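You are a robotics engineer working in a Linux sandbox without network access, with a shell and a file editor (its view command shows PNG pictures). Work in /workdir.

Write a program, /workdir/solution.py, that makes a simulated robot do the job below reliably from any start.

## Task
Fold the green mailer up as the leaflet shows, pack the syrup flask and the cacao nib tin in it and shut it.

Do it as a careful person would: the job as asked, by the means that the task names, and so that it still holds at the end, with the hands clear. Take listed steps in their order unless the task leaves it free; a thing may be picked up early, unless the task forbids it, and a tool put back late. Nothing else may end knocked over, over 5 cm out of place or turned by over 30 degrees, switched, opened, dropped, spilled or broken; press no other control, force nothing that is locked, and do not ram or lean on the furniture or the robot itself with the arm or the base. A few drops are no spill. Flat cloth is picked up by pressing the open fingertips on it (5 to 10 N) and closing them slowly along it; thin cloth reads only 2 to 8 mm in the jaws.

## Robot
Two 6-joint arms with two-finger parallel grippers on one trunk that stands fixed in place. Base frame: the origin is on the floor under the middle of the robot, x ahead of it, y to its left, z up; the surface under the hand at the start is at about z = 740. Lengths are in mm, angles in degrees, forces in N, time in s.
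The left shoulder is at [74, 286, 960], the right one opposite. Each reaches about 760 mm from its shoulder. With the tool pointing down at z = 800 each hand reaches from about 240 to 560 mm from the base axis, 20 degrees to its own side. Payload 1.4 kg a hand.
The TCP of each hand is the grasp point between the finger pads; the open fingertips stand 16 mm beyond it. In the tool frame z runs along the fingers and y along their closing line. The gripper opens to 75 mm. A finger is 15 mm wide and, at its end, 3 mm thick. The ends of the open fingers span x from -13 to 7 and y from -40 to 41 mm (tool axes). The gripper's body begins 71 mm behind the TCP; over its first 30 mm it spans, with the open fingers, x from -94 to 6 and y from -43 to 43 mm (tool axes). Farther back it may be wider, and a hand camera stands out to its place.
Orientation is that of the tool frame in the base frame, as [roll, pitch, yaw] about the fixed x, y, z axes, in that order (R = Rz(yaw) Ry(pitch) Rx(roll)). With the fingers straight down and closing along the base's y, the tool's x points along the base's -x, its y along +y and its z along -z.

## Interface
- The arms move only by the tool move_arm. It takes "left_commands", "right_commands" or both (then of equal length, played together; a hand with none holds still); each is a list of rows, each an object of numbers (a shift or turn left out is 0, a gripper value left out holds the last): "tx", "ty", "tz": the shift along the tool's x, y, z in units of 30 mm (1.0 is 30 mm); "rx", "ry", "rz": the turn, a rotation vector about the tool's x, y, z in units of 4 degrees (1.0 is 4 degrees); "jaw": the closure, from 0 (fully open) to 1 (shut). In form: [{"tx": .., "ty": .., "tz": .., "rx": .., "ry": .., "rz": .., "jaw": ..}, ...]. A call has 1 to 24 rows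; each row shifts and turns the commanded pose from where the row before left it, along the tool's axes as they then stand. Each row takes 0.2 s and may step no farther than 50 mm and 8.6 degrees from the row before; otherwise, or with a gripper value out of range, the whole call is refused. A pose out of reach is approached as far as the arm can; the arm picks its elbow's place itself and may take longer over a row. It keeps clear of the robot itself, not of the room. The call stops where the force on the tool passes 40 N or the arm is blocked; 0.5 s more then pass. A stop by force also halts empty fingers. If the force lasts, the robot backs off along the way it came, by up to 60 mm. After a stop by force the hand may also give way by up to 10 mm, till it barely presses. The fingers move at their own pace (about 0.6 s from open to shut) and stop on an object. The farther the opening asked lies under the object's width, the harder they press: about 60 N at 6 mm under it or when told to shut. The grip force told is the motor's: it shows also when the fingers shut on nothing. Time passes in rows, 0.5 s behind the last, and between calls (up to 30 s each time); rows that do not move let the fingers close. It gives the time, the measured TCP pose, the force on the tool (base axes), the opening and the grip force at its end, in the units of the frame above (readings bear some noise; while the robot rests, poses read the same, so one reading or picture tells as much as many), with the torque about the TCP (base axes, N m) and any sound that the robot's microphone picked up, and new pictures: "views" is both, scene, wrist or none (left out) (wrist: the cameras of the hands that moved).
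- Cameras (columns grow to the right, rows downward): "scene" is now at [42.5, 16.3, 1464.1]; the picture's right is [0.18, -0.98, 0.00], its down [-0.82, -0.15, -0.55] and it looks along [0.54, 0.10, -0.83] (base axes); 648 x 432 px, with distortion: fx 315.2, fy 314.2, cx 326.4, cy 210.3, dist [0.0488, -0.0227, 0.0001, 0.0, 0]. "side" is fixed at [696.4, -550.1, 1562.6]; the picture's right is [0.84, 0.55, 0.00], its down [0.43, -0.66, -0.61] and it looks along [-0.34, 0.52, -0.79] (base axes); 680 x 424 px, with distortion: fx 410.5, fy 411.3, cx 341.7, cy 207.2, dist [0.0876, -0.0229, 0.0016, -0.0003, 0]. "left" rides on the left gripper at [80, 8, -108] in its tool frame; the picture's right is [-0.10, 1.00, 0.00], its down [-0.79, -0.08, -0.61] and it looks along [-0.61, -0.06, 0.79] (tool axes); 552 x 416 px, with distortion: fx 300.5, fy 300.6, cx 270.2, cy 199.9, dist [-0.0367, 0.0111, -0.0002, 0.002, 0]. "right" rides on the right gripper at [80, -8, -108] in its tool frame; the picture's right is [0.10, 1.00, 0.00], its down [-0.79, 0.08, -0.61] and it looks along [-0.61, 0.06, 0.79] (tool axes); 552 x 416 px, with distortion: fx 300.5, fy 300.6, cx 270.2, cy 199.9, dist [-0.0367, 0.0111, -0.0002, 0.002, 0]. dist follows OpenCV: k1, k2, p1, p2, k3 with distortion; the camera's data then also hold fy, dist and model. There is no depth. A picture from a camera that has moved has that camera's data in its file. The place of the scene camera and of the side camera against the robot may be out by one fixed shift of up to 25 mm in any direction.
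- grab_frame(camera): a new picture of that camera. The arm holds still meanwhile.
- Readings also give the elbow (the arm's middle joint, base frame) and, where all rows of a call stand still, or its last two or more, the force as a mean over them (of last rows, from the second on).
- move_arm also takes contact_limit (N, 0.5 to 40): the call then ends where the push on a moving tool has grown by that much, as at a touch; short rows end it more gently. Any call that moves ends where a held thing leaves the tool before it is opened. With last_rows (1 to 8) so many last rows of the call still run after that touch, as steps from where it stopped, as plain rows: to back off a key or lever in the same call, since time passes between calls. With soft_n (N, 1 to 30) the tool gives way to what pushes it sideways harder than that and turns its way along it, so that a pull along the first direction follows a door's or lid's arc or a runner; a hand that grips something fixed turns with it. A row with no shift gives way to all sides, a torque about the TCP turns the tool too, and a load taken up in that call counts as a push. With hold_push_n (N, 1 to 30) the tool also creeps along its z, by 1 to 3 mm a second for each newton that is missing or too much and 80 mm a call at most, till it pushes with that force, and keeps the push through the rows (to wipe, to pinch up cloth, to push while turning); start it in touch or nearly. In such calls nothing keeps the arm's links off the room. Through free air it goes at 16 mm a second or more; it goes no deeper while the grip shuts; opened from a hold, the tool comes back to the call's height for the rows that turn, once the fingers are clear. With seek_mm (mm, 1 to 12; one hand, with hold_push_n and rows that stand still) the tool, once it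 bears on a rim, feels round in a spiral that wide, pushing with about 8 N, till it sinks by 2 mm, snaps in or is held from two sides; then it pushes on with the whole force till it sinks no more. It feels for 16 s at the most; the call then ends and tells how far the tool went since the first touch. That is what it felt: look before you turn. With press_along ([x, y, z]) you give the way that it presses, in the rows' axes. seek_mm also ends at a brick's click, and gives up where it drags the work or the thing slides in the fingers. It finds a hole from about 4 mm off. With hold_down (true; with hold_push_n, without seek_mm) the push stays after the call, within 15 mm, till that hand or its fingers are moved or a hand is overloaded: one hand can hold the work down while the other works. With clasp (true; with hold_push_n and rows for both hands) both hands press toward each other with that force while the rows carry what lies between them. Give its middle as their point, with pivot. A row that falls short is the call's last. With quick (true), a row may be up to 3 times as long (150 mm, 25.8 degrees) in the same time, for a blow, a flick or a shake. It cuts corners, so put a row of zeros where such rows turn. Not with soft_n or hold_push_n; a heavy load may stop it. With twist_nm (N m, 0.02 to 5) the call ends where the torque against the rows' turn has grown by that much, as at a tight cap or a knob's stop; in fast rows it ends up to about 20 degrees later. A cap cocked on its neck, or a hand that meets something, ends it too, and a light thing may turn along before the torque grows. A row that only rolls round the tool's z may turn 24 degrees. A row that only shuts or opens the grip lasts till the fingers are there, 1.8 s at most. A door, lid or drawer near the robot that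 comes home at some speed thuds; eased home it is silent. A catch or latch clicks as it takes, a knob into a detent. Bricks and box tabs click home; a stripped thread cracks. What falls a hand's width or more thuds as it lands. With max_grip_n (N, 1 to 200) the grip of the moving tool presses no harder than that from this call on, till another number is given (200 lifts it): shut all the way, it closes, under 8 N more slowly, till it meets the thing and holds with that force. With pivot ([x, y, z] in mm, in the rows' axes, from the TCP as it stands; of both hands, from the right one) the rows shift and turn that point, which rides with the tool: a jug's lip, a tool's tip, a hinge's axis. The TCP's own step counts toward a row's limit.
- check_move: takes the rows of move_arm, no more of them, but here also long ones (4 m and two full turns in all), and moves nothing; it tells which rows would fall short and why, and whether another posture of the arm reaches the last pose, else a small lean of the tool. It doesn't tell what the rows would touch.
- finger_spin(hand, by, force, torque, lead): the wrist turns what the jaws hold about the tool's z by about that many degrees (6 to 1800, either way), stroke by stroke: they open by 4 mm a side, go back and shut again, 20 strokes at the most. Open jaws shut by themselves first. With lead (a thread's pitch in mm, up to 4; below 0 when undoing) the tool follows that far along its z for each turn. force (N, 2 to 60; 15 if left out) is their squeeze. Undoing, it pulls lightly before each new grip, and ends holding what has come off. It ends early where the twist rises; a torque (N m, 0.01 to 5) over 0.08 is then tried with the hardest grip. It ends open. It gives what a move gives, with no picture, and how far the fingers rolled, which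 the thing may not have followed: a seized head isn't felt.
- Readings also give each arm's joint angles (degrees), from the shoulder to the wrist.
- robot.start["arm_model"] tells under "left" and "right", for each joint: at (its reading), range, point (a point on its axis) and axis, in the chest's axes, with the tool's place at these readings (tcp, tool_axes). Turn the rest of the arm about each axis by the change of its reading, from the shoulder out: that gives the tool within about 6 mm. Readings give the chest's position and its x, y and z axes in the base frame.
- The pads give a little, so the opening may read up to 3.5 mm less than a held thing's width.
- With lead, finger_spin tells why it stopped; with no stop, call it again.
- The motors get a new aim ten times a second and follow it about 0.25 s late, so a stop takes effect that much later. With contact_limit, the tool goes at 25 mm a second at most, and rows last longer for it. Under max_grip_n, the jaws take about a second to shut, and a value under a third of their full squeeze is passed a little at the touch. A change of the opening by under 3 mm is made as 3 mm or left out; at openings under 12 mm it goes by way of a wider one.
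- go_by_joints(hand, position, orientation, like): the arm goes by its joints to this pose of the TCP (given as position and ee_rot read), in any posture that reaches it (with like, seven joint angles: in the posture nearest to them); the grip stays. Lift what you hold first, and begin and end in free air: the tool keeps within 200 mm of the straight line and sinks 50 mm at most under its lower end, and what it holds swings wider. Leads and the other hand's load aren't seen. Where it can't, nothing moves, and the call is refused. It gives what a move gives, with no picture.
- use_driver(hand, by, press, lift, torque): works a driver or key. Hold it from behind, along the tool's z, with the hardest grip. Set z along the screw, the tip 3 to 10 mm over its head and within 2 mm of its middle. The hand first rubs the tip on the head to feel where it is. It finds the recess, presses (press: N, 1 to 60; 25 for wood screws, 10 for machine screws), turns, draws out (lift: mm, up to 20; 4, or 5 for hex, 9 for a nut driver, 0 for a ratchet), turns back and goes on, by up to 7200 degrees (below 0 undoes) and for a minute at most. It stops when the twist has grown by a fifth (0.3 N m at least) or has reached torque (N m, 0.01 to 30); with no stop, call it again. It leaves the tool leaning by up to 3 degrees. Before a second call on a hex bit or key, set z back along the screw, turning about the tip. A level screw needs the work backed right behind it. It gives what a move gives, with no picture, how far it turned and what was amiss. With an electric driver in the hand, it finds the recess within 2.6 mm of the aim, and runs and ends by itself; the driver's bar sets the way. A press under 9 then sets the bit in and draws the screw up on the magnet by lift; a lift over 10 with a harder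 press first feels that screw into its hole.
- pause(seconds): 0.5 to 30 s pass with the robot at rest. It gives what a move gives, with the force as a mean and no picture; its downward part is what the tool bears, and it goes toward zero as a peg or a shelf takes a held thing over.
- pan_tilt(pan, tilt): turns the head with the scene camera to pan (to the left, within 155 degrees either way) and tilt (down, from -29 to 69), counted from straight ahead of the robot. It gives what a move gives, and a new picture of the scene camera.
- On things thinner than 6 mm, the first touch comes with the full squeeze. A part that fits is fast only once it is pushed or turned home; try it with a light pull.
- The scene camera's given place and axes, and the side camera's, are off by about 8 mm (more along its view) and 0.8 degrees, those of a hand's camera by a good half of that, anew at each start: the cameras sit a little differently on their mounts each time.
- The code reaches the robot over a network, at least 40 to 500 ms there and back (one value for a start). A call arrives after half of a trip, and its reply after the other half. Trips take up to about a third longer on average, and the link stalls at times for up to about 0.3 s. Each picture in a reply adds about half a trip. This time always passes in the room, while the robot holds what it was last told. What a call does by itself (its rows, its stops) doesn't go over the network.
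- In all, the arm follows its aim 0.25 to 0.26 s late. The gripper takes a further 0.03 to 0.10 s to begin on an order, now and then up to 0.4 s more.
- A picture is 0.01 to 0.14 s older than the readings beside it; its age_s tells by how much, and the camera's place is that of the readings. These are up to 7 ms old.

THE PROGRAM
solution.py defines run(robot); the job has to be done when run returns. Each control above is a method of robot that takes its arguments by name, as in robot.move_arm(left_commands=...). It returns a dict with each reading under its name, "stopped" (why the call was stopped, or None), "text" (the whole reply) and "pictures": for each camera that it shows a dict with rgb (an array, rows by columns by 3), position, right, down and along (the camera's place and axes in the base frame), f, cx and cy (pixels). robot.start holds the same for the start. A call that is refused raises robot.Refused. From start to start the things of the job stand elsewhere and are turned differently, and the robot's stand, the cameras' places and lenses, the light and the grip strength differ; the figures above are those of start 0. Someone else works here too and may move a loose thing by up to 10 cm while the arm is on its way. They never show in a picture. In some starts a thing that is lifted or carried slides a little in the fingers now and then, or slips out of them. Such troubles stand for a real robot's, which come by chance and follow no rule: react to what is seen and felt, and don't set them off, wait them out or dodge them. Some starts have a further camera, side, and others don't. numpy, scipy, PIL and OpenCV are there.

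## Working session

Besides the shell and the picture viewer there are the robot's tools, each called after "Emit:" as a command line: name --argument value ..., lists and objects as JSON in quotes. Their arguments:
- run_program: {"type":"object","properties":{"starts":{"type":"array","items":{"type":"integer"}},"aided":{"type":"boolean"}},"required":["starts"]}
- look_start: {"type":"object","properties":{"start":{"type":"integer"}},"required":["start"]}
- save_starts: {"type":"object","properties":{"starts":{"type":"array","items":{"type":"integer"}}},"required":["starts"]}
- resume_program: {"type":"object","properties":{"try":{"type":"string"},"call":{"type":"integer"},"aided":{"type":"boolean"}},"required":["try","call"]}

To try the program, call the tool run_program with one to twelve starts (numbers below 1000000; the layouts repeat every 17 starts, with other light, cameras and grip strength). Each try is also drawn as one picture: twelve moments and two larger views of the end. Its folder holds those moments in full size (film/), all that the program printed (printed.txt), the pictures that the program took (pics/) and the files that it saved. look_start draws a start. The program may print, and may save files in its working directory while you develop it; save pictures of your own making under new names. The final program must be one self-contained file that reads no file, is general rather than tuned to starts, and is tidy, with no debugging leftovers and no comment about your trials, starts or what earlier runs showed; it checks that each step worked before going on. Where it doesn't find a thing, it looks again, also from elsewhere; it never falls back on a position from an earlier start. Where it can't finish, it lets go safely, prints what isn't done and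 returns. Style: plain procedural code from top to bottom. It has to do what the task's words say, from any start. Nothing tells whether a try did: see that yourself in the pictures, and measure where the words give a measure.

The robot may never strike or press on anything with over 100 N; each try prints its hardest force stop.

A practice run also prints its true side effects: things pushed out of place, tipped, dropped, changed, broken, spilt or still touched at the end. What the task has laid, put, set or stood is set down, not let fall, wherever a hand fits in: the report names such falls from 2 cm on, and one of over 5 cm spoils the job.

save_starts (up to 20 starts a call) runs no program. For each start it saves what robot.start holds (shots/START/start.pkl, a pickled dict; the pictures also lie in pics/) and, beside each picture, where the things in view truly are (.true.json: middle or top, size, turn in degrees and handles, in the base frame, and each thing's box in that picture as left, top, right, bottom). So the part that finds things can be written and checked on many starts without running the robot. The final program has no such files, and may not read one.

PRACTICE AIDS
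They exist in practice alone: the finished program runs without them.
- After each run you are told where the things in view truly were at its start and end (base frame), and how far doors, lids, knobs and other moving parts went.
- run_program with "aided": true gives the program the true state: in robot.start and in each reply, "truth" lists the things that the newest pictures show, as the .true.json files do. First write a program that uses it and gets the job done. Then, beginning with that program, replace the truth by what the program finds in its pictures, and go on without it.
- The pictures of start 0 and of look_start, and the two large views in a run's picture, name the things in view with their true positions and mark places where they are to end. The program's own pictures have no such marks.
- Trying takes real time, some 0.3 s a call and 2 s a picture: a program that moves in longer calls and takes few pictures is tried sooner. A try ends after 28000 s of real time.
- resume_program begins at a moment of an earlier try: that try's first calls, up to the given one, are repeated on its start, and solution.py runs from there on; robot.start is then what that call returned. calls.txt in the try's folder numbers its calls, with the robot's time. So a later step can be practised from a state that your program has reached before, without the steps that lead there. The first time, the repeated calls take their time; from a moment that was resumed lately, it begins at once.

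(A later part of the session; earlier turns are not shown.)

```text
truly, at the end (base frame, mm): green mailer middle [378.0, -6.0, 741.0], turned -89.0 degrees; syrup flask middle [404.0, -14.0, 754.0], turned -89.0 degrees; green mailer inside top [382.0, -6.0, 743.0], turned -89.0 degrees; cacao nib tin middle [401.0, -9.0, 775.0], turned -90.0 degrees; green mailer right wall top middle [379.0, -96.0, 810.0], turned to 91.2 degrees (shut 90.0, open 0.0); green mailer left wall top middle [377.0, 84.0, 810.0], turned to 91.4 degrees (shut 90.0, open 0.0); green mailer right front ear middle [347.0, -97.0, 775.0], turned to 89.5 degrees (shut 90.0, open 0.0); green mailer right outer wall middle [379.0, -100.0, 776.0], turned to 89.6 degrees (shut 90.0, open 0.0); green mailer left front ear middle [345.0, 84.0, 775.0], turned to 89.5 degrees (shut 90.0, open 0.0); green mailer right inner wall middle [379.0, -93.0, 776.0], turned to 88.2 degrees (shut 90.0, open 0.0); green mailer right lid wing middle [380.0, -87.0, 783.0], turned to 93.1 degrees (shut 90.0, open 0.0); green mailer left outer wall middle [377.0, 87.0, 776.0], turned to 89.6 degrees (shut 90.0, open 0.0); green mailer left inner wall middle [377.0, 80.0, 776.0], turned to 88.0 degrees (shut 90.0, open 0.0); green mailer right back ear middle [410.0, -96.0, 774.0], turned to 89.5 degrees (shut 90.0, open 0.0); green mailer left lid wing middle [379.0, 74.0, 783.0], turned to 93.1 degrees (shut 90.0, open 0.0); green mailer left back ear middle [408.0, 84.0, 774.0], turned to 89.5 degrees (shut 90.0, open 0.0)
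truly, parts that move: green mailer left front ear turns from 90 (shut) to 0 (open) degrees: -0 at the start, -1.6 to 165.6 on the way, 89.5 at the end; green mailer left outer wall turns from 90 (shut) to 0 (open) degrees: -0 at the start, -1.8 to 90.4 on the way, 89.6 at the end; green mailer left wall top turns from 90 (shut) to 0 (open) degrees: 0 at the start, 0 to 99.6 on the way, 91.4 at the end; green mailer left inner wall turns from 90 (shut) to 0 (open) degrees: 0 at the start, 0 to 110.5 on the way, 88 at the end; green mailer front wall turns from 90 (shut) to 0 (open) degrees: 0 at the start, -9.3 to 137.2 on the way, 89.3 at the end; green mailer left back ear turns from 90 (shut) to 0 (open) degrees: 0 at the start, -0.4 to 167.7 on the way, 89.5 at the end; green mailer back wall turns from 90 (shut) to 0 (open) degrees: -0 at the start, -0 to 136.9 on the way, 91.1 at the end; green mailer right front ear turns from 90 (shut) to 0 (open) degrees: -0 at the start, -2.7 to 171 on the way, 89.5 at the end
The mailer is folded, packed and shut.

start 180: the program ran to its end; ended at 689 s after 340 calls; force stops 0; side effects: none; picture: runs/052_start180/film.png
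truly, at the start (base frame, mm): green mailer middle [376.0, -28.0, 741.0], turned -122.0 degrees; syrup flask middle [402.0, 324.0, 751.0], turned -4.0 degrees; green mailer inside top [379.0, -30.0, 743.0], turned -122.0 degrees; cacao nib tin middle [541.0, -316.0, 750.0], turned -157.0 degrees; green mailer left front ear middle [360.0, 117.0, 741.0], turned to -0.0 degrees (shut 90.0, open 0.0); green mailer front wall middle [299.0, 20.0, 741.0], turned to 0.0 degrees (shut 90.0, open 0.0); green mailer left outer wall middle [443.0, 81.0, 741.0], turned to -0.0 degrees (shut 90.0, open 0.0); green mailer left wall top middle [463.0, 113.0, 741.0], turned to 0.0 degrees (shut 90.0, open 0.0); green mailer left inner wall middle [483.0, 145.0, 741.0], turned to 0.0 degrees (shut 90.0, open 0.0); green mailer right front ear middle [239.0, -78.0, 741.0], turned to -0.0 degrees (shut 90.0, open 0.0); green mailer left back ear middle [513.0, 23.0, 741.0], turned to 0.0 degrees (shut 90.0, open 0.0); green mailer back wall middle [453.0, -76.0, 741.0], turned to -0.0 degrees (shut 90.0, open 0.0); green mailer right outer wall middle [308.0, -136.0, 741.0], turned to -0.0 degrees (shut 90.0, open 0.0); green mailer right wall top middle [288.0, -169.0, 741.0], turned to 0.0 degrees (shut 90.0, open 0.0); green mailer right inner wall middle [269.0, -200.0, 741.0], turned to 0.0 degrees (shut 90.0, open 0.0); green mailer right back ear middle [391.0, -173.0, 741.0], turned to 0.0 degrees (shut 90.0, open 0.0)
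truly, at the end (base frame, mm): green mailer middle [365.0, -4.0, 741.0], turned -92.0 degrees; syrup flask middle [393.0, -14.0, 754.0], turned -92.0 degrees; green mailer right wall top middle [361.0, -94.0, 810.0], turned to 91.1 degrees (shut 90.0, open 0.0); green mailer left wall top middle [368.0, 86.0, 810.0], turned to 91.6 degrees (shut 90.0, open 0.0); green mailer left front ear middle [336.0, 88.0, 775.0], turned to 89.5 degrees (shut 90.0, open 0.0); green mailer right outer wall middle [361.0, -97.0, 776.0], turned to 89.6 degrees (shut 90.0, open 0.0); green mailer left outer wall middle [368.0, 90.0, 776.0], turned to 89.6 degrees (shut 90.0, open 0.0); green mailer right inner wall middle [361.0, -90.0, 776.0], turned to 88.3 degrees (shut 90.0, open 0.0); green mailer left inner wall middle [368.0, 83.0, 776.0], turned to 87.8 degrees (shut 90.0, open 0.0); green mailer right lid wing middle [363.0, -84.0, 783.0], turned to 93.1 degrees (shut 90.0, open 0.0); green mailer left lid wing middle [369.0, 77.0, 783.0], turned to 93.0 degrees (shut 90.0, open 0.0); green mailer left back ear middle [399.0, 85.0, 774.0], turned to 89.5 degrees (shut 90.0, open 0.0); green mailer lid middle [365.0, -4.0, 808.0], turned to 91.3 degrees (shut 90.0, open 0.0); green mailer front wall middle [308.0, -1.0, 776.0], turned to 89.3 degrees (shut 90.0, open 0.0); green mailer tuck flap middle [311.0, -2.0, 775.0], turned to 88.3 degrees (shut 90.0, open 0.0); green mailer back wall middle [420.0, -6.0, 776.0], turned to 91.1 degrees (shut 90.0, open 0.0)
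truly, parts that move: green mailer left front ear turns from 90 (shut) to 0 (open) degrees: -0 at the start, -2 to 166.5 on the way, 89.5 at the end; green mailer front wall turns from 90 (shut) to 0 (open) degrees: 0 at the start, -9.9 to 137.2 on the way, 89.3 at the end; green mailer left outer wall turns from 90 (shut) to 0 (open) degrees: -0 at the start, -1.8 to 90.4 on the way, 89.6 at the end; green mailer left wall top turns from 90 (shut) to 0 (open) degrees: 0 at the start, 0 to 99.6 on the way, 91.6 at the end; green mailer left inner wall turns from 90 (shut) to 0 (open) degrees: 0 at the start, 0 to 108.6 on the way, 87.8 at the end; green mailer right front ear turns from 90 (shut) to 0 (open) degrees: -0 at the start, -3.6 to 164 on the way, 89.5 at the end; green mailer left back ear turns from 90 (shut) to 0 (open) degrees: 0 at the start, -0.2 to 156 on the way, 89.5 at the end; green mailer back wall turns from 90 (shut) to 0 (open) degrees: -0 at the start, -0 to 137 on the way, 91.1 at the end
The mailer is folded, packed and shut.

start 182: the program ran to its end; ended at 611 s after 305 calls; force stops 0; side effects: none; picture: runs/052_start182/film.png
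truly, at the start (base frame, mm): green mailer middle [361.0, 14.0, 741.0], turned -73.0 degrees; syrup flask middle [465.0, 357.0, 751.0], turned 25.0 degrees; green mailer inside top [365.0, 15.0, 743.0], turned -73.0 degrees; cacao nib tin middle [449.0, -325.0, 750.0], turned 157.0 degrees; green mailer left wall top middle [311.0, 172.0, 741.0], turned to 0.0 degrees (shut 90.0, open 0.0); green mailer left outer wall middle [323.0, 136.0, 741.0], turned to -0.0 degrees (shut 90.0, open 0.0); green mailer left back ear middle [412.0, 151.0, 741.0], turned to 0.0 degrees (shut 90.0, open 0.0); green mailer left inner wall middle [300.0, 208.0, 741.0], turned to 0.0 degrees (shut 90.0, open 0.0); green mailer right front ear middle [310.0, -123.0, 741.0], turned to -0.0 degrees (shut 90.0, open 0.0); green mailer left front ear middle [241.0, 97.0, 741.0], turned to -0.0 degrees (shut 90.0, open 0.0); green mailer left lid wing middle [501.0, 171.0, 741.0], turned to 0.0 degrees (shut 90.0, open 0.0); green mailer right outer wall middle [400.0, -108.0, 741.0], turned to -0.0 degrees (shut 90.0, open 0.0); green mailer front wall middle [275.0, -13.0, 741.0], turned to 0.0 degrees (shut 90.0, open 0.0); green mailer right wall top middle [411.0, -144.0, 741.0], turned to 0.0 degrees (shut 90.0, open 0.0); green mailer back wall middle [448.0, 41.0, 741.0], turned to -0.0 degrees (shut 90.0, open 0.0); green mailer right inner wall middle [422.0, -180.0, 741.0], turned to 0.0 degrees (shut 90.0, open 0.0)
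truly, at the end (base frame, mm): green mailer middle [368.0, -8.0, 741.0], turned -92.0 degrees; syrup flask middle [396.0, -13.0, 754.0], turned -92.0 degrees; green mailer inside top [372.0, -8.0, 743.0], turned -92.0 degrees; cacao nib tin middle [396.0, -5.0, 775.0], turned -92.0 degrees; green mailer right wall top middle [365.0, -98.0, 810.0], turned to 91.1 degrees (shut 90.0, open 0.0); green mailer left wall top middle [371.0, 82.0, 810.0], turned to 91.8 degrees (shut 90.0, open 0.0); green mailer right front ear middle [333.0, -97.0, 775.0], turned to 89.5 degrees (shut 90.0, open 0.0); green mailer right outer wall middle [365.0, -101.0, 776.0], turned to 89.6 degrees (shut 90.0, open 0.0); green mailer right inner wall middle [365.0, -94.0, 776.0], turned to 88.3 degrees (shut 90.0, open 0.0); green mailer left front ear middle [339.0, 83.0, 775.0], turned to 89.5 degrees (shut 90.0, open 0.0); green mailer right lid wing middle [366.0, -89.0, 783.0], turned to 92.6 degrees (shut 90.0, open 0.0); green mailer left outer wall middle [371.0, 86.0, 776.0], turned to 89.6 degrees (shut 90.0, open 0.0); green mailer left inner wall middle [371.0, 79.0, 776.0], turned to 87.6 degrees (shut 90.0, open 0.0); green mailer left lid wing middle [372.0, 73.0, 783.0], turned to 92.5 degrees (shut 90.0, open 0.0); green mailer left back ear middle [401.0, 81.0, 774.0], turned to 89.5 degrees (shut 90.0, open 0.0); green mailer lid middle [368.0, -8.0, 808.0], turned to 91.3 degrees (shut 90.0, open 0.0)
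truly, parts that move: green mailer left wall top turns from 90 (shut) to 0 (open) degrees: 0 at the start, 0 to 99.6 on the way, 91.8 at the end; green mailer left outer wall turns from 90 (shut) to 0 (open) degrees: -0 at the start, -1.5 to 90.4 on the way, 89.6 at the end; green mailer left back ear turns from 90 (shut) to 0 (open) degrees: 0 at the start, -0.8 to 157.7 on the way, 89.5 at the end; green mailer left inner wall turns from 90 (shut) to 0 (open) degrees: 0 at the start, 0 to 109.7 on the way, 87.6 at the end; green mailer right front ear turns from 90 (shut) to 0 (open) degrees: -0 at the start, -3.3 to 166.7 on the way, 89.5 at the end; green mailer left front ear turns from 90 (shut) to 0 (open) degrees: -0 at the start, -1.8 to 163.9 on the way, 89.5 at the end; green mailer left lid wing turns from 90 (shut) to 0 (open) degrees: 0 at the start, -0.7 to 172 on the way, 92.5 at the end; green mailer right outer wall turns from 90 (shut) to 0 (open) degrees: -0 at the start, -0.1 to 121.9 on the way, 89.6 at the end
The mailer is folded, packed and shut.

start 183: the program ran to its end; ended at 727 s after 308 calls; force stops 0; side effects: none; picture: runs/052_start183/film.png
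truly, at the start (base frame, mm): green mailer middle [423.0, 70.0, 741.0], turned -70.0 degrees; syrup flask middle [560.0, 445.0, 751.0], turned 65.0 degrees; green mailer inside top [427.0, 71.0, 743.0], turned -70.0 degrees; cacao nib tin middle [539.0, -237.0, 750.0], turned 50.0 degrees; green mailer left inner wall middle [353.0, 261.0, 741.0], turned to 0.0 degrees (shut 90.0, open 0.0); green mailer left wall top middle [366.0, 226.0, 741.0], turned to 0.0 degrees (shut 90.0, open 0.0); green mailer left outer wall middle [379.0, 190.0, 741.0], turned to -0.0 degrees (shut 90.0, open 0.0); green mailer left front ear middle [299.0, 147.0, 741.0], turned to -0.0 degrees (shut 90.0, open 0.0); green mailer left back ear middle [468.0, 209.0, 741.0], turned to 0.0 degrees (shut 90.0, open 0.0); green mailer right inner wall middle [492.0, -121.0, 741.0], turned to 0.0 degrees (shut 90.0, open 0.0); green mailer right front ear middle [378.0, -69.0, 741.0], turned to -0.0 degrees (shut 90.0, open 0.0)
truly, at the end (base frame, mm): green mailer middle [398.0, -2.0, 741.0], turned -89.0 degrees; syrup flask middle [427.0, -9.0, 754.0], turned -89.0 degrees; green mailer inside top [402.0, -2.0, 743.0], turned -89.0 degrees; cacao nib tin middle [426.0, -3.0, 775.0], turned 91.0 degrees; green mailer left wall top middle [397.0, 88.0, 810.0], turned to 91.6 degrees (shut 90.0, open 0.0); green mailer right wall top middle [400.0, -92.0, 811.0], turned to 90.3 degrees (shut 90.0, open 0.0); green mailer left front ear middle [366.0, 88.0, 775.0], turned to 89.5 degrees (shut 90.0, open 0.0); green mailer right front ear middle [368.0, -92.0, 775.0], turned to 89.5 degrees (shut 90.0, open 0.0); green mailer left outer wall middle [397.0, 92.0, 776.0], turned to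 89.6 degrees (shut 90.0, open 0.0); green mailer right outer wall middle [400.0, -95.0, 776.0], turned to 89.6 degrees (shut 90.0, open 0.0); green mailer left inner wall middle [397.0, 85.0, 776.0], turned to 87.8 degrees (shut 90.0, open 0.0); green mailer left lid wing middle [399.0, 79.0, 783.0], turned to 93.7 degrees (shut 90.0, open 0.0); green mailer right inner wall middle [399.0, -88.0, 777.0], turned to 89.1 degrees (shut 90.0, open 0.0); green mailer right lid wing middle [401.0, -82.0, 783.0], turned to 93.7 degrees (shut 90.0, open 0.0); green mailer left back ear middle [428.0, 89.0, 774.0], turned to 89.5 degrees (shut 90.0, open 0.0); green mailer right back ear middle [430.0, -92.0, 774.0], turned to 89.5 degrees (shut 90.0, open 0.0)
truly, parts that move: green mailer left inner wall turns from 90 (shut) to 0 (open) degrees: 0 at the start, -1.5 to 111 on the way, 87.8 at the end; green mailer left wall top turns from 90 (shut) to 0 (open) degrees: 0 at the start, -1.5 to 99.6 on the way, 91.6 at the end; green mailer left outer wall turns from 90 (shut) to 0 (open) degrees: -0 at the start, -1.7 to 90.4 on the way, 89.6 at the end; green mailer left front ear turns from 90 (shut) to 0 (open) degrees: -0 at the start, -1.5 to 167.5 on the way, 89.5 at the end; green mailer left back ear turns from 90 (shut) to 0 (open) degrees: 0 at the start, -0.5 to 158.5 on the way, 89.5 at the end; green mailer right inner wall turns from 90 (shut) to 0 (open) degrees: 0 at the start, -3.6 to 110.8 on the way, 89.1 at the end; green mailer right front ear turns from 90 (shut) to 0 (open) degrees: -0 at the start, -2.8 to 166.8 on the way, 89.5 at the end; green mailer back wall turns from 90 (shut) to 0 (open) degrees: -0 at the start, -0 to 136.9 on the way, 91.1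 at the end
The mailer is folded, packed and shut.

start 185: the program ran to its end; ended at 499 s after 241 calls; force stops 0; side effects: none; picture: runs/052_start185/film.png
truly, at the start (base frame, mm): green mailer middle [365.0, 48.0, 741.0], turned -111.0 degrees; syrup flask middle [509.0, 366.0, 751.0], turned -3.0 degrees; green mailer inside top [369.0, 47.0, 743.0], turned -111.0 degrees; cacao nib tin middle [536.0, -238.0, 750.0], turned 80.0 degrees; green mailer right inner wall middle [293.0, -142.0, 741.0], turned to 0.0 degrees (shut 90.0, open 0.0); green mailer right wall top middle [307.0, -107.0, 741.0], turned to 0.0 degrees (shut 90.0, open 0.0); green mailer left front ear middle [322.0, 187.0, 741.0], turned to -0.0 degrees (shut 90.0, open 0.0); green mailer left inner wall middle [437.0, 238.0, 741.0], turned to 0.0 degrees (shut 90.0, open 0.0); green mailer right outer wall middle [320.0, -72.0, 741.0], turned to -0.0 degrees (shut 90.0, open 0.0); green mailer right back ear middle [408.0, -91.0, 741.0], turned to 0.0 degrees (shut 90.0, open 0.0); green mailer left wall top middle [424.0, 203.0, 741.0], turned to 0.0 degrees (shut 90.0, open 0.0); green mailer right lid wing middle [496.0, -117.0, 741.0], turned to 0.0 degrees (shut 90.0, open 0.0); green mailer left outer wall middle [411.0, 168.0, 741.0], turned to -0.0 degrees (shut 90.0, open 0.0)
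truly, at the end (base frame, mm): green mailer middle [387.0, 12.0, 741.0], turned -87.0 degrees; syrup flask middle [509.0, 366.0, 751.0], turned -3.0 degrees; green mailer inside top [391.0, 12.0, 743.0], turned -87.0 degrees; cacao nib tin middle [459.0, -408.0, 750.0], turned 58.0 degrees; green mailer right inner wall middle [393.0, -139.0, 835.0], turned to -1.3 degrees (shut 90.0, open 0.0); green mailer left inner wall middle [378.0, 215.0, 742.0], turned to -0.0 degrees (shut 90.0, open 0.0); green mailer right wall top middle [393.0, -119.0, 804.0], turned to -1.3 degrees (shut 90.0, open 0.0); green mailer left wall top middle [379.0, 178.0, 742.0], turned to 0.1 degrees (shut 90.0, open 0.0); green mailer left front ear middle [338.0, 102.0, 781.0], turned to 85.6 degrees (shut 90.0, open 0.0); green mailer left outer wall middle [381.0, 140.0, 742.0], turned to 0.5 degrees (shut 90.0, open 0.0); green mailer right outer wall middle [392.0, -99.0, 771.0], turned to 59.2 degrees (shut 90.0, open 0.0); green mailer right front ear middle [346.0, -81.0, 781.0], turned to 86.9 degrees (shut 90.0, open 0.0); green mailer left lid wing middle [502.0, 125.0, 847.0], turned to -0.0 degrees (shut 90.0, open 0.0); green mailer left back ear middle [434.0, 108.0, 783.0], turned to 81.0 degrees (shut 90.0, open 0.0); green mailer right lid wing middle [512.0, -90.0, 848.0], turned to 0.0 degrees (shut 90.0, open 0.0); green mailer right back ear middle [442.0, -77.0, 783.0], turned to 86.5 degrees (shut 90.0, open 0.0)
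truly, parts that move: green mailer right inner wall turns from 90 (shut) to 0 (open) degrees: 0 at the start, -2.1 to 8.7 on the way, -1.3 at the end; green mailer right wall top turns from 90 (shut) to 0 (open) degrees: 0 at the start, -2.5 to 8.2 on the way, -1.3 at the end; green mailer left front ear turns from 90 (shut) to 0 (open) degrees: -0 at the start, -1.5 to 167.6 on the way, 85.6 at the end; green mailer left inner wall turns from 90 (shut) to 0 (open) degrees: 0 at the start, 0 to 0 on the way, -0 at the end; green mailer right outer wall turns from 90 (shut) to 0 (open) degrees: -0 at the start, -0 to 121 on the way, 59.2 at the end; green mailer right back ear turns from 90 (shut) to 0 (open) degrees: 0 at the start, -0.1 to 164.1 on the way, 86.5 at the end; green mailer left wall top turns from 90 (shut) to 0 (open) degrees: 0 at the start, 0 to 0.1 on the way, 0.1 at the end; green mailer right lid wing turns from 90 (shut) to 0 (open) degrees: 0 at the start, 0 to 0 on the way, 0 at the end
Not done: rolling the right wall over, rolling the left wall over, packing the flask, packing the tin, folding the wings, folding the tuck flap, shutting the lid. the end walls have given way

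start 187: the program ran to its end; ended at 671 s after 334 calls; force stops 0; side effects: none; picture: runs/052_start187/film.png
truly, at the start (base frame, mm): green mailer middle [317.0, -108.0, 741.0], turned -82.0 degrees; syrup flask middle [333.0, 226.0, 751.0], turned 20.0 degrees; green mailer inside top [321.0, -107.0, 743.0], turned -82.0 degrees; cacao nib tin middle [545.0, -312.0, 750.0], turned -115.0 degrees; green mailer left inner wall middle [288.0, 93.0, 741.0], turned to 0.0 degrees (shut 90.0, open 0.0); green mailer left wall top middle [293.0, 56.0, 741.0], turned to 0.0 degrees (shut 90.0, open 0.0); green mailer left outer wall middle [299.0, 19.0, 741.0], turned to -0.0 degrees (shut 90.0, open 0.0); green mailer left back ear middle [389.0, 19.0, 741.0], turned to 0.0 degrees (shut 90.0, open 0.0); green mailer left front ear middle [212.0, -7.0, 741.0], turned to -0.0 degrees (shut 90.0, open 0.0); green mailer left lid wing middle [480.0, 25.0, 741.0], turned to 0.0 degrees (shut 90.0, open 0.0); green mailer back wall middle [408.0, -95.0, 741.0], turned to -0.0 degrees (shut 90.0, open 0.0); green mailer front wall middle [228.0, -121.0, 741.0], turned to 0.0 degrees (shut 90.0, open 0.0); green mailer lid middle [496.0, -82.0, 741.0], turned to -0.0 degrees (shut 90.0, open 0.0); green mailer right inner wall middle [347.0, -309.0, 741.0], turned to 0.0 degrees (shut 90.0, open 0.0); green mailer tuck flap middle [581.0, -69.0, 741.0], turned to -0.0 degrees (shut 90.0, open 0.0); green mailer right back ear middle [423.0, -209.0, 741.0], turned to 0.0 degrees (shut 90.0, open 0.0)
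truly, at the end (base frame, mm): green mailer middle [381.0, -12.0, 741.0], turned -91.0 degrees; syrup flask middle [409.0, -23.0, 754.0], turned -91.0 degrees; green mailer inside top [385.0, -12.0, 743.0], turned -91.0 degrees; cacao nib tin middle [409.0, -19.0, 775.0], turned -91.0 degrees; green mailer right wall top middle [378.0, -103.0, 810.0], turned to 90.8 degrees (shut 90.0, open 0.0); green mailer left wall top middle [383.0, 78.0, 810.0], turned to 90.6 degrees (shut 90.0, open 0.0); green mailer right front ear middle [347.0, -102.0, 775.0], turned to 89.5 degrees (shut 90.0, open 0.0); green mailer left front ear middle [351.0, 78.0, 775.0], turned to 89.5 degrees (shut 90.0, open 0.0); green mailer right outer wall middle [378.0, -106.0, 776.0], turned to 89.6 degrees (shut 90.0, open 0.0); green mailer left outer wall middle [383.0, 81.0, 776.0], turned to 89.6 degrees (shut 90.0, open 0.0); green mailer right inner wall middle [379.0, -99.0, 776.0], turned to 88.6 degrees (shut 90.0, open 0.0); green mailer right lid wing middle [380.0, -93.0, 783.0], turned to 92.6 degrees (shut 90.0, open 0.0); green mailer left inner wall middle [383.0, 74.0, 776.0], turned to 88.8 degrees (shut 90.0, open 0.0); green mailer left lid wing middle [384.0, 68.0, 783.0], turned to 92.6 degrees (shut 90.0, open 0.0); green mailer right back ear middle [409.0, -103.0, 774.0], turned to 89.5 degrees (shut 90.0, open 0.0); green mailer left back ear middle [413.0, 77.0, 774.0], turned to 89.5 degrees (shut 90.0, open 0.0)
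truly, parts that move: green mailer left inner wall turns from 90 (shut) to 0 (open) degrees: 0 at the start, 0 to 107.5 on the way, 88.8 at the end; green mailer left wall top turns from 90 (shut) to 0 (open) degrees: 0 at the start, 0 to 99.6 on the way, 90.6 at the end; green mailer left outer wall turns from 90 (shut) to 0 (open) degrees: -0 at the start, -1.6 to 90.4 on the way, 89.6 at the end; green mailer left back ear turns from 90 (shut) to 0 (open) degrees: 0 at the start, -0.2 to 159.3 on the way, 89.5 at the end; green mailer left front ear turns from 90 (shut) to 0 (open) degrees: -0 at the start, -1.7 to 169.6 on the way, 89.5 at the end; green mailer left lid wing turns from 90 (shut) to 0 (open) degrees: 0 at the start, -0.4 to 172 on the way, 92.6 at the end; green mailer back wall turns from 90 (shut) to 0 (open) degrees: -0 at the start, -0 to 136.8 on the way, 91.1 at the end; green mailer front wall turns from 90 (shut) to 0 (open) degrees: 0 at the start, -9.3 to 137.4 on the way, 89.3 at the end
The mailer is folded, packed and shut.

start 190: the program ran to its end; ended at 615 s after 298 calls; force stops 0; side effects: none; picture: runs/052_start190/film.png
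truly, at the start (base frame, mm): green mailer middle [391.0, 127.0, 741.0], turned -64.0 degrees; syrup flask middle [421.0, 501.0, 751.0], turned 136.0 degrees; green mailer inside top [395.0, 129.0, 743.0], turned -64.0 degrees; cacao nib tin middle [582.0, -126.0, 750.0], turned 146.0 degrees; green mailer left inner wall middle [303.0, 310.0, 741.0], turned to 0.0 degrees (shut 90.0, open 0.0); green mailer left wall top middle [319.0, 277.0, 741.0], turned to 0.0 degrees (shut 90.0, open 0.0); green mailer left back ear middle [422.0, 270.0, 741.0], turned to 0.0 degrees (shut 90.0, open 0.0); green mailer left outer wall middle [336.0, 243.0, 741.0], turned to -0.0 degrees (shut 90.0, open 0.0); green mailer left lid wing middle [507.0, 303.0, 741.0], turned to 0.0 degrees (shut 90.0, open 0.0); green mailer left front ear middle [261.0, 192.0, 741.0], turned to -0.0 degrees (shut 90.0, open 0.0); green mailer back wall middle [474.0, 167.0, 741.0], turned to -0.0 degrees (shut 90.0, open 0.0); green mailer lid middle [554.0, 206.0, 741.0], turned to -0.0 degrees (shut 90.0, open 0.0); green mailer front wall middle [310.0, 88.0, 741.0], turned to 0.0 degrees (shut 90.0, open 0.0); green mailer tuck flap middle [631.0, 243.0, 741.0], turned to -0.0 degrees (shut 90.0, open 0.0); green mailer right back ear middle [522.0, 63.0, 741.0], turned to 0.0 degrees (shut 90.0, open 0.0); green mailer right lid wing middle [601.0, 109.0, 741.0], turned to 0.0 degrees (shut 90.0, open 0.0)
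truly, at the end (base frame, mm): green mailer middle [375.0, 4.0, 741.0], turned -92.0 degrees; syrup flask middle [404.0, 16.0, 754.0], turned 88.0 degrees; green mailer inside top [379.0, 4.0, 743.0], turned -92.0 degrees; cacao nib tin middle [403.0, 2.0, 775.0], turned -92.0 degrees; green mailer left wall top middle [378.0, 94.0, 810.0], turned to 91.4 degrees (shut 90.0, open 0.0); green mailer right wall top middle [372.0, -86.0, 811.0], turned to 90.3 degrees (shut 90.0, open 0.0); green mailer left front ear middle [346.0, 95.0, 775.0], turned to 89.5 degrees (shut 90.0, open 0.0); green mailer left outer wall middle [378.0, 98.0, 776.0], turned to 89.6 degrees (shut 90.0, open 0.0); green mailer left inner wall middle [377.0, 90.0, 776.0], turned to 88.0 degrees (shut 90.0, open 0.0); green mailer right front ear middle [341.0, -85.0, 775.0], turned to 89.5 degrees (shut 90.0, open 0.0); green mailer left lid wing middle [379.0, 85.0, 783.0], turned to 92.5 degrees (shut 90.0, open 0.0); green mailer right outer wall middle [372.0, -89.0, 776.0], turned to 89.6 degrees (shut 90.0, open 0.0); green mailer right inner wall middle [372.0, -82.0, 777.0], turned to 89.1 degrees (shut 90.0, open 0.0); green mailer left back ear middle [408.0, 93.0, 774.0], turned to 89.5 degrees (shut 90.0, open 0.0); green mailer right lid wing middle [374.0, -77.0, 783.0], turned to 93.0 degrees (shut 90.0, open 0.0); green mailer right back ear middle [403.0, -87.0, 774.0], turned to 89.5 degrees (shut 90.0, open 0.0)
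truly, parts that move: green mailer left inner wall turns from 90 (shut) to 0 (open) degrees: 0 at the start, 0 to 106.5 on the way, 88 at the end; green mailer left wall top turns from 90 (shut) to 0 (open) degrees: 0 at the start, 0 to 99.6 on the way, 91.4 at the end; green mailer left back ear turns from 90 (shut) to 0 (open) degrees: 0 at the start, -0.5 to 158 on the way, 89.5 at the end; green mailer left outer wall turns from 90 (shut) to 0 (open) degrees: -0 at the start, -1.7 to 90.4 on the way, 89.6 at the end; green mailer left lid wing turns from 90 (shut) to 0 (open) degrees: 0 at the start, -0.7 to 172 on the way, 92.5 at the end; green mailer left front ear turns from 90 (shut) to 0 (open) degrees: -0 at the start, -1.5 to 159.8 on the way, 89.5 at the end; green mailer back wall turns from 90 (shut) to 0 (open) degrees: -0 at the start, -0 to 136.9 on the way, 91.1 at the end; green mailer lid turns from 90 (shut) to 0 (open) degrees: -0 at the start, -2.5 to 91.3 on the way, 91.3 at the end
The mailer is folded, packed and shut.
```

```bash
cd /workdir && ls && wc -l arms.py cams.py mailer.py eyes.py job.py harness.py && cat job.py | sed -n 1,330p
```

```text
__pycache__
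arms.py
bak
cal.pkl
cam.py
cams.py
crop.py
d1.txt
d2.txt
dp.py
dry.py
drydir
eyes.py
harness.py
job.py
job0.py
job_built.py
mailer.py
mk.py
model.py
mont.py
obs.py
old
ot.py
pics
runs
sc.py
sew.py
sew2.py
shots
sk.py
sm.sh
smoke.py
solution.py
st.sh
start0
t.py
truth.py
v
vt.py
  334 arms.py
  148 cams.py
   66 mailer.py
  177 eyes.py
  962 job.py
  122 harness.py
 1809 total


# ---------------------------------------------------------------- looking

# how far ahead the folding needs the table; a blank that lies farther out shows more of it to be free
ROOM = 612


def parking(hand, wide=False):
    """Where a hand hides nothing of the mailer, or with wide nothing of the table."""
    return spot((vec(230, 500 * side(hand), 950) if wide else vec(290, 340 * side(hand), 935), DOWN))


def parked(hand, wide=False):
    return norm(S['aim'][hand].p - parking(hand, wide).p) < 1


def park(*hands, wide=False):
    away = [h for h in hands if not parked(h, wide)]
    if away:
        move({h: parking(h, wide) for h in away})
    for h in hands:
        reseat(h)


def scene_view():
    view = view_of(S['robot'].grab_frame(camera='scene')['pictures']['scene'], S['eye'])
    return view._replace(known=view.known * S['plain'])


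def wrist_view(hand):
    picture = S['robot'].grab_frame(camera=hand)['pictures'][hand]
    return view_of(picture, compose(tip(hand), mount(hand, S['arm'][hand])))


def set_place(place):
    S['place'], S['box'] = vec(*place), box_frame(place)


def view_from(hand, x, y):
    go(hand, spot((vec(x, y * side(hand), 950), DOWN)))
    view = wrist_view(hand)
    park(hand, wide=True)
    return view


def survey(*free, scan=()):
    """Find the mailer anew, with the angles of the named creases: from the head, else from a free hand."""
    for hand in [None, None] + list(HANDS) * all(map(parked, HANDS)):
        view = view_from(hand, 280, 110) if hand else scene_view()
        if S['packed']:
            cv2.fillConvexPoly(view.known, np.int32(block(view, vec(130, 76, 46), S['place'])), 0)
        fits = [fit_mailer(view, S['place'], S['folds'], free, scan)]
        if fits[0][2] > .05:
            guess = search_mailer(view, S['place'], S['folds'], range(-40, 41, 8))
            fits.append(fit_mailer(view, guess, S['folds'], free, scan))
        place, folds, amiss = min(fits, key=lambda fit: fit[2])
        if amiss < .2:
            set_place(place)
            S['folds'] = folds
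            return folds
    raise Setback('the mailer is not seen as expected')


def find_blank():
    """Turn the head till the flat blank is in view; gives the picture and the blank's rough place."""
    for pan, tilt in ((0, 62), (25, 62), (-25, 62), (0, 45)):
        picture = S['robot'].pan_tilt(pan=pan, tilt=tilt)['pictures']['scene']
        view = view_of(picture, camera_pose(picture))
        guess = search_mailer(view, vec(370, 0, -90), {}, range(-180, 180, 8))
        place, _, amiss = fit_mailer(view, search_mailer(view, guess, {}, range(-6, 7, 3)), {})
        if amiss < .15 and drawn(view, place, {}, (0, 0, *view.green.shape[::-1])).sum() > 3000:
            return picture, place
    raise Setback('the mailer is not found')


def measure_arms():
    """Learn the errors of both arms and of the cameras from views of the flat blank."""
    park(*HANDS, wide=True)
    picture, guess = find_blank()
    blank, views, tips = box_frame(guess), {h: [] for h in HANDS}, {h: [] for h in HANDS}
    set_place((np.clip(guess[0], 350, 385), guess[1] / 3, -90))
    for h in HANDS:
        s = side(h)
        for x, y, z, turn, gap in ((110, 0, 95, (-80, 42, 0), 75), (90, -10, 90, (-40, 25, 0), 0),
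                                   (40, -10, 110, (0, 10, 0), 75), (130, -10, 70, (0, 35, 12), 0),
                                   (10, -20, 80, (45, 25, 0), 0), (50, 30, 80, (90, 20, 10), 0),
                                   (0, 20, 100, (90, 15, 25), 0), (90, 0, 70, (100, 0, 0), 0)):
            go(h, at((-s * x, y, z), ori(h, *turn)), gap=gap, rest=1, views='wrist')
            tips[h] += fingertips(h, S['reply'])
            fit = fit_flat(S['reply']['pictures'][h], compose(invert(blank), compose(tip(h), mount(h, S['arm'][h]))))
            if fit:
                views[h].append(dict(fit, q=ik(h, reading(h))[0]))
        park(h, wide=True)
    last, place = find_blank()
    if min(len(v) for v in views.values()) < 5 or norm(place - guess) > 3:
        return False
    calibrate(views, tips, S['robot'].start['pictures'], guess, vec(20, 20, 2))
    set_place(S['place'])
    S['aim'] = {h: spot(corrected(h, S['command'][h])) for h in HANDS}
    fit = fit_flat(last, compose(invert(blank), camera_pose(last)), 2)
    if not fit:
        return False
    S['eye'] = compose(S['box'], fit['pose'])
    view = view_of(last, S['eye'])
    own = cv2.dilate(drawn(view, S['place'], {}, (0, 0, *view.green.shape[::-1])), np.ones((9, 9), np.uint8))
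    S['plain'] = np.float32(cv2.dilate(np.uint8((view.green > .4) & (own < .1)), np.ones((5, 5), np.uint8)) == 0)
    S['limit'] = max(ROOM, (OUTLINE @ S['box'][1][0, :2]).max() + S['place'][0] + 8)
    return True


def locate(name):
    """An item's place on the table: from the head, else from the hands."""
    park(*HANDS, wide=True)
    place = find_item(scene_view(), name)
    for h in HANDS:
        for x, y in ((280, 480), (420, 450), (400, 270), (280, 250)):
            if place is None:
                place = find_item(view_from(h, x, y), name)
    if place is None:
        raise Setback('the ' + name + ' is not found')
    return place


# ---------------------------------------------------------------- making room

def from_shoulder(hand, p):
    return vec(p[0] - 60, p[1] - 300 * side(hand))


def stretched(hand, p, push=(0, 0, 0)):
    """Fingers down on a point, leaning toward their shoulder as far as the reach needs."""
    way = from_shoulder(hand, p)
    lean = np.clip((norm(way) - 380) / 4.5, 0, 45)
    return spot((p, rot(2, np.degrees(np.arctan2(way[1], way[0])) - 90) @ ori(hand, 70, 15, lean)), push)


def drag(ways, pull):
    """Press shut fingers on a thing and slide it over the table along lists of points."""
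    move({h: swing(h, stretched(h, way[0] + [0, 0, 100])) for h, way in ways.items()}, gap=0)
    move({h: stretched(h, way[0] + [0, 0, 15]) for h, way in ways.items()})
    move({h: [stretched(h, way[0]), stretched(h, way[0], (0, 0, -7))] for h, way in ways.items()}, step=10)
    if all(abs(here(h).p[2] - way[0][2]) < 9 for h, way in ways.items()):
        move({h: [stretched(h, p, vec(0, 0, -7) + pull * (q - o) / (norm(q - o) + 1))
                  for p, o, q in zip(way, way[:1] + way, way[1:] + way[-1:])] for h, way in ways.items()}, step=18)
        make_up(ways, 7, 2, (1, 1, 0))
    move({h: [stretched(h, here(h).p + [0, 0, z]) for z in (4, 110)] for h in ways})


def hand_for(place):
    return 'left' if place[1] > S['place'][1] else 'right'


def slide_item(name, place):
    """Slide an item to its hand's side of the table, clear of the mailer and within easy reach."""
    hand = hand_for(place)
    start = vec(*place[:2], TABLE + ITEMS[name][2])
    goal = vec(np.clip(place[0], 330, 440), side(hand) * np.clip(side(hand) * place[1], 425, 500), start[2])
    while abs(local((goal, DOWN))[0][0]) < 325 and abs(goal[1]) < 560:
        goal[1] += 10 * side(hand)
    drag({hand: list(np.linspace(start, goal, 4))}, 2.5)


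def clear_item(name):
    for _ in range(4):
        place = locate(name)
        if abs(place[1]) > (390 if place[0] < 480 else 315) and norm(from_shoulder(hand_for(place), place)) < 450:
            return True
        slide_item(name, place)


def straighten(goal, leeway):
    """Slide the mailer by its side walls, which still lie flat, to a place before the robot."""
    for k in range(4):
        park(*HANDS)
        survey()
        if (abs(S['place'] - goal) < leeway).all() and (k or not S['why']):
            return True
        frames = [box_frame(p) for p in np.linspace(S['place'], goal, 4)]
        drag({h: [p + R @ vec(-side(h) * 150, 0, CARD) for p, R in frames] for h in HANDS}, 3.4)


# ---------------------------------------------------------------- front and back wall

FOLD_X, FOLD_YAW = 380, -44


def pad(hand, lean, roll=0, yaw=0):
    """A finger's flat side toward the mailer's middle, the hand leaning out to its own side."""
    s = side(hand)
    return rot(2, s * yaw) @ rot(1, -s * lean) @ rot(0, roll) @ ori(hand)


def finger(R, way, gap, x=0):
    """The tip of the finger that lies toward a direction."""
    return x, np.sign(R[:, 1] @ vec(*way)) * gap / 2, 0


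def tilted(point, y, yaw, angle):
    """The mailer's pose when it is tipped back about its line y, whose middle is at a point."""
    R = rot(2, yaw) @ rot(0, -angle)
    return vec(*point) - R @ vec(0, y, 0), R


def pinches(hand, goal, **options):
    go(hand, goal, gap=0, rest=3, max_grip_n=200, **options)
    return .8 < opening(hand) < 5


def pinch(hand, goal, **options):
    if not pinches(hand, goal, **options):
        raise Setback('the ' + hand + ' hand missed the card')


def scoop(hand):
    """Get a fingertip under the flat side wall: lift its edge by friction, which leaves it ajar, then slide in."""
    s = -side(hand)

    def edge(lean, x, z, inward=0, up=0):
        R = pad(hand, lean, 5, 10)
        return at((s * x, -5, z), R, (-s * inward, 0, up), finger(R, (s, 0, -.5), 40, 5))

    go(hand, edge(12, 245, 110), edge(12, 244, 20), gap=40)
    for _ in range(4):
        go(hand, edge(12, 243, -2, 0, -2.5), step=5)
        z = local(here(hand))[0][2]
        go(hand, edge(12, 236, z, 2, -2.5), edge(12, 236, z, 3.5, -2.5), edge(12, 236, z, 3),
           edge(12, 235, z + 16, 3, 1), step=4)
        go(hand, edge(12, 235, z + 16), edge(12, 250, z + 18), edge(30, 246, z + 10), edge(30, 244, z + 1, 0, -2.5),
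           step=12)
        go(hand, edge(30, 236, z + 1, 3.5, -2.5), edge(55, 235, z + 2, 3.5, -2), edge(55, 221, z + 2, 2.5, -1), step=5)
        if abs(local(here(hand))[0][0]) < 228:
            return go(hand, edge(55, 215, z + 2, 2.5, -1))
        go(hand, edge(55, 252, z + 8), edge(12, 250, 20), step=12)
    raise Setback('the ' + hand + ' finger did not get under the side wall')


def lift_blank():
    """The right hand takes the blank by a side wall and stands it up, and the left takes its front wall."""
    def weight(z, push=0):
        return at((0, 0, z), ori('left', 90, 25), (0, 0, -push))

    def lining(share):
        return panel('right lining', {'right wall': 9 - 4 * share, 'right top': 9 - 9 * share,
                                      'right lining': 9 - 9 * share})

    go('left', weight(110), weight(40), gap=66)
    go('left', weight(8), weight(5, 14), step=20)
    scoop('right')
    aslant = rot(2, max(-30, -115 - S['place'][2])) @ ori('right', 0, 90)
    edge = compose(S['box'], compose(lining(0), (vec(206, 10, CARD / 2), aslant)))
    go('right', spot(edge, point=finger(edge[1], (0, 0, -1), 40)), step=10)
    pinch('right', spot(edge), step=7)
    grip = compose(invert(compose(S['box'], lining(0))), tip('right'))
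    start, yaw = compose(S['box'], (vec(0, 297.3, 0), DOWN))[0], S['place'][2]
    poses = [tilted(start + (vec(545, 0, TABLE) - start) * f, 297.3, yaw + (-100 - yaw) * f, angle)
             for angle, f in ((8, 0), (16, 0), (24, .2), (32, .5), (40, .8), (48, 1))]
    sagged = compose(poses[-1], (vec(0, 0, -9), np.eye(3)))
    go('left', weight(8), weight(150), wall_spot(sagged, -100, 10), gap=75)
    S['box'] = poses[-1]  # dev
    go('right', *[spot(compose(compose(pose, lining(min(1, .3 * k))), grip)) for k, pose in enumerate(poses, 1)],
       step=25)
    take_front_wall(sagged, poses[-1])
    held = S['aim']['right']
    go('right', held, gap=40, rest=2)
    go('right', shifted(held, -70 * held.R[:, 2]), spot((vec(280, -380, 940), DOWN)))


def wall_spot(pose, depth, lean):
    """Where the left hand pinches the front wall, with its tips so far past the wall's crease."""
    return spot(compose(pose, (vec(-35, depth - 56.5, CARD / 2), rot(0, 90) @ ori('left', 90, lean))))


def take_front_wall(sagged, pose):
    """Pinch as far past the wall's crease as the fingers still shut, so that they keep it straight."""
    for depth in np.arange(23, 0, -3.5):
        go('left', wall_spot(sagged, depth - 9, 10), wall_spot(sagged, depth, 10), step=20)
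        if pinches('left', wall_spot(pose, depth, 10), step=3):
            return
        go('left', wall_spot(sagged, depth, 10), gap=75, rest=2)
    raise Setback('the left hand missed the front wall')


def about(held, line, push, moment):
    """The same grip, pressing a crease (a point of it and its direction) on the table and bending it."""
    return spot((line[0], held.R), (0, 0, -push), held.R.T @ (line[0] - held.p), -moment * line[1])


def fold_back_wall():
    """With the lid on the table, the base is tipped over it, well past upright as the card springs back."""
    def hang(angle, push=0, moment=0, x=FOLD_X, y=0, z=0, yaw=FOLD_YAW):
        pose = tilted((x, y, TABLE + z), 56.5, yaw, angle)
        S['box'] = pose; S['folds'] = {'back': angle - np.degrees(np.arcsin(z / 241))}  # dev
        return about(wall_spot(pose, 10, 10), (pose[0] + pose[1] @ [-35, 56.5, 0], pose[1][:, 0]), push, moment)

    go('left', hang(55, 1, 100, 370, 8, 150, -96), hang(62, 1, 150, 375, 0, 100, -70), hang(70, 2, 200, z=55),
       step=25)
    go('left', hang(80, 3, 300, z=20), hang(90, 9, 380), hang(136, 12, 570), step=15)
    go('left', hang(90, 7, 240), hang(56, 1), step=15)
    go('left', hang(56), gap=10, rest=1)


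def fold_front_wall():
    """The hand takes the front wall short of its crease, lays the base down and bends the wall over it."""
    def bend(point, yaw, tilt, angle, push, moment):
        pose = tilted(point, -56.5, yaw, tilt)
        S['box'] = pose; S['folds'] = {'back': 55, 'front': angle - tilt}  # dev
        held = wall_spot(compose(pose, panel('front', {'front': angle - tilt})), -32, 25)
        return about(held, (point + pose[1] @ [-35, 0, CARD / 2], pose[1][:, 0]), push, moment)

    def crease(tilt):
        p, R = tilted((FOLD_X, 0, TABLE), 56.5, FOLD_YAW, tilt)
        return p - 56.5 * R[:, 1]

    held = wall_spot(tilted((FOLD_X, 0, TABLE), 56.5, FOLD_YAW, 56), -32, 25)
    go('left', held, step=15)
    pinch('left', held)
    low = vec(FOLD_X - 12, 0, TABLE)
    go('left', bend(crease(35) + [6, 0, 0], FOLD_YAW, 35, 66, 1, 130),
       bend((crease(12) + low) / 2 + [6, 0, 12], FOLD_YAW, 12, 76, 2, 260), bend(low, FOLD_YAW, 0, 85, 6, 360),
       step=20)
    go('left', bend(low, FOLD_YAW, 0, 136, 9, 570), step=15)
    go('left', bend(low, FOLD_YAW, 0, 90, 4, 240), bend(low, FOLD_YAW, 0, 80, 2, 170),
       bend(vec(326, 0, TABLE), -90, 0, 80, 2, 170), step=20)
    held = slack(S['aim']['left'])
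    go('left', held, gap=75, rest=2)
    go('left', shifted(held, [0, 0, 70]))


def raise_end_walls():
```

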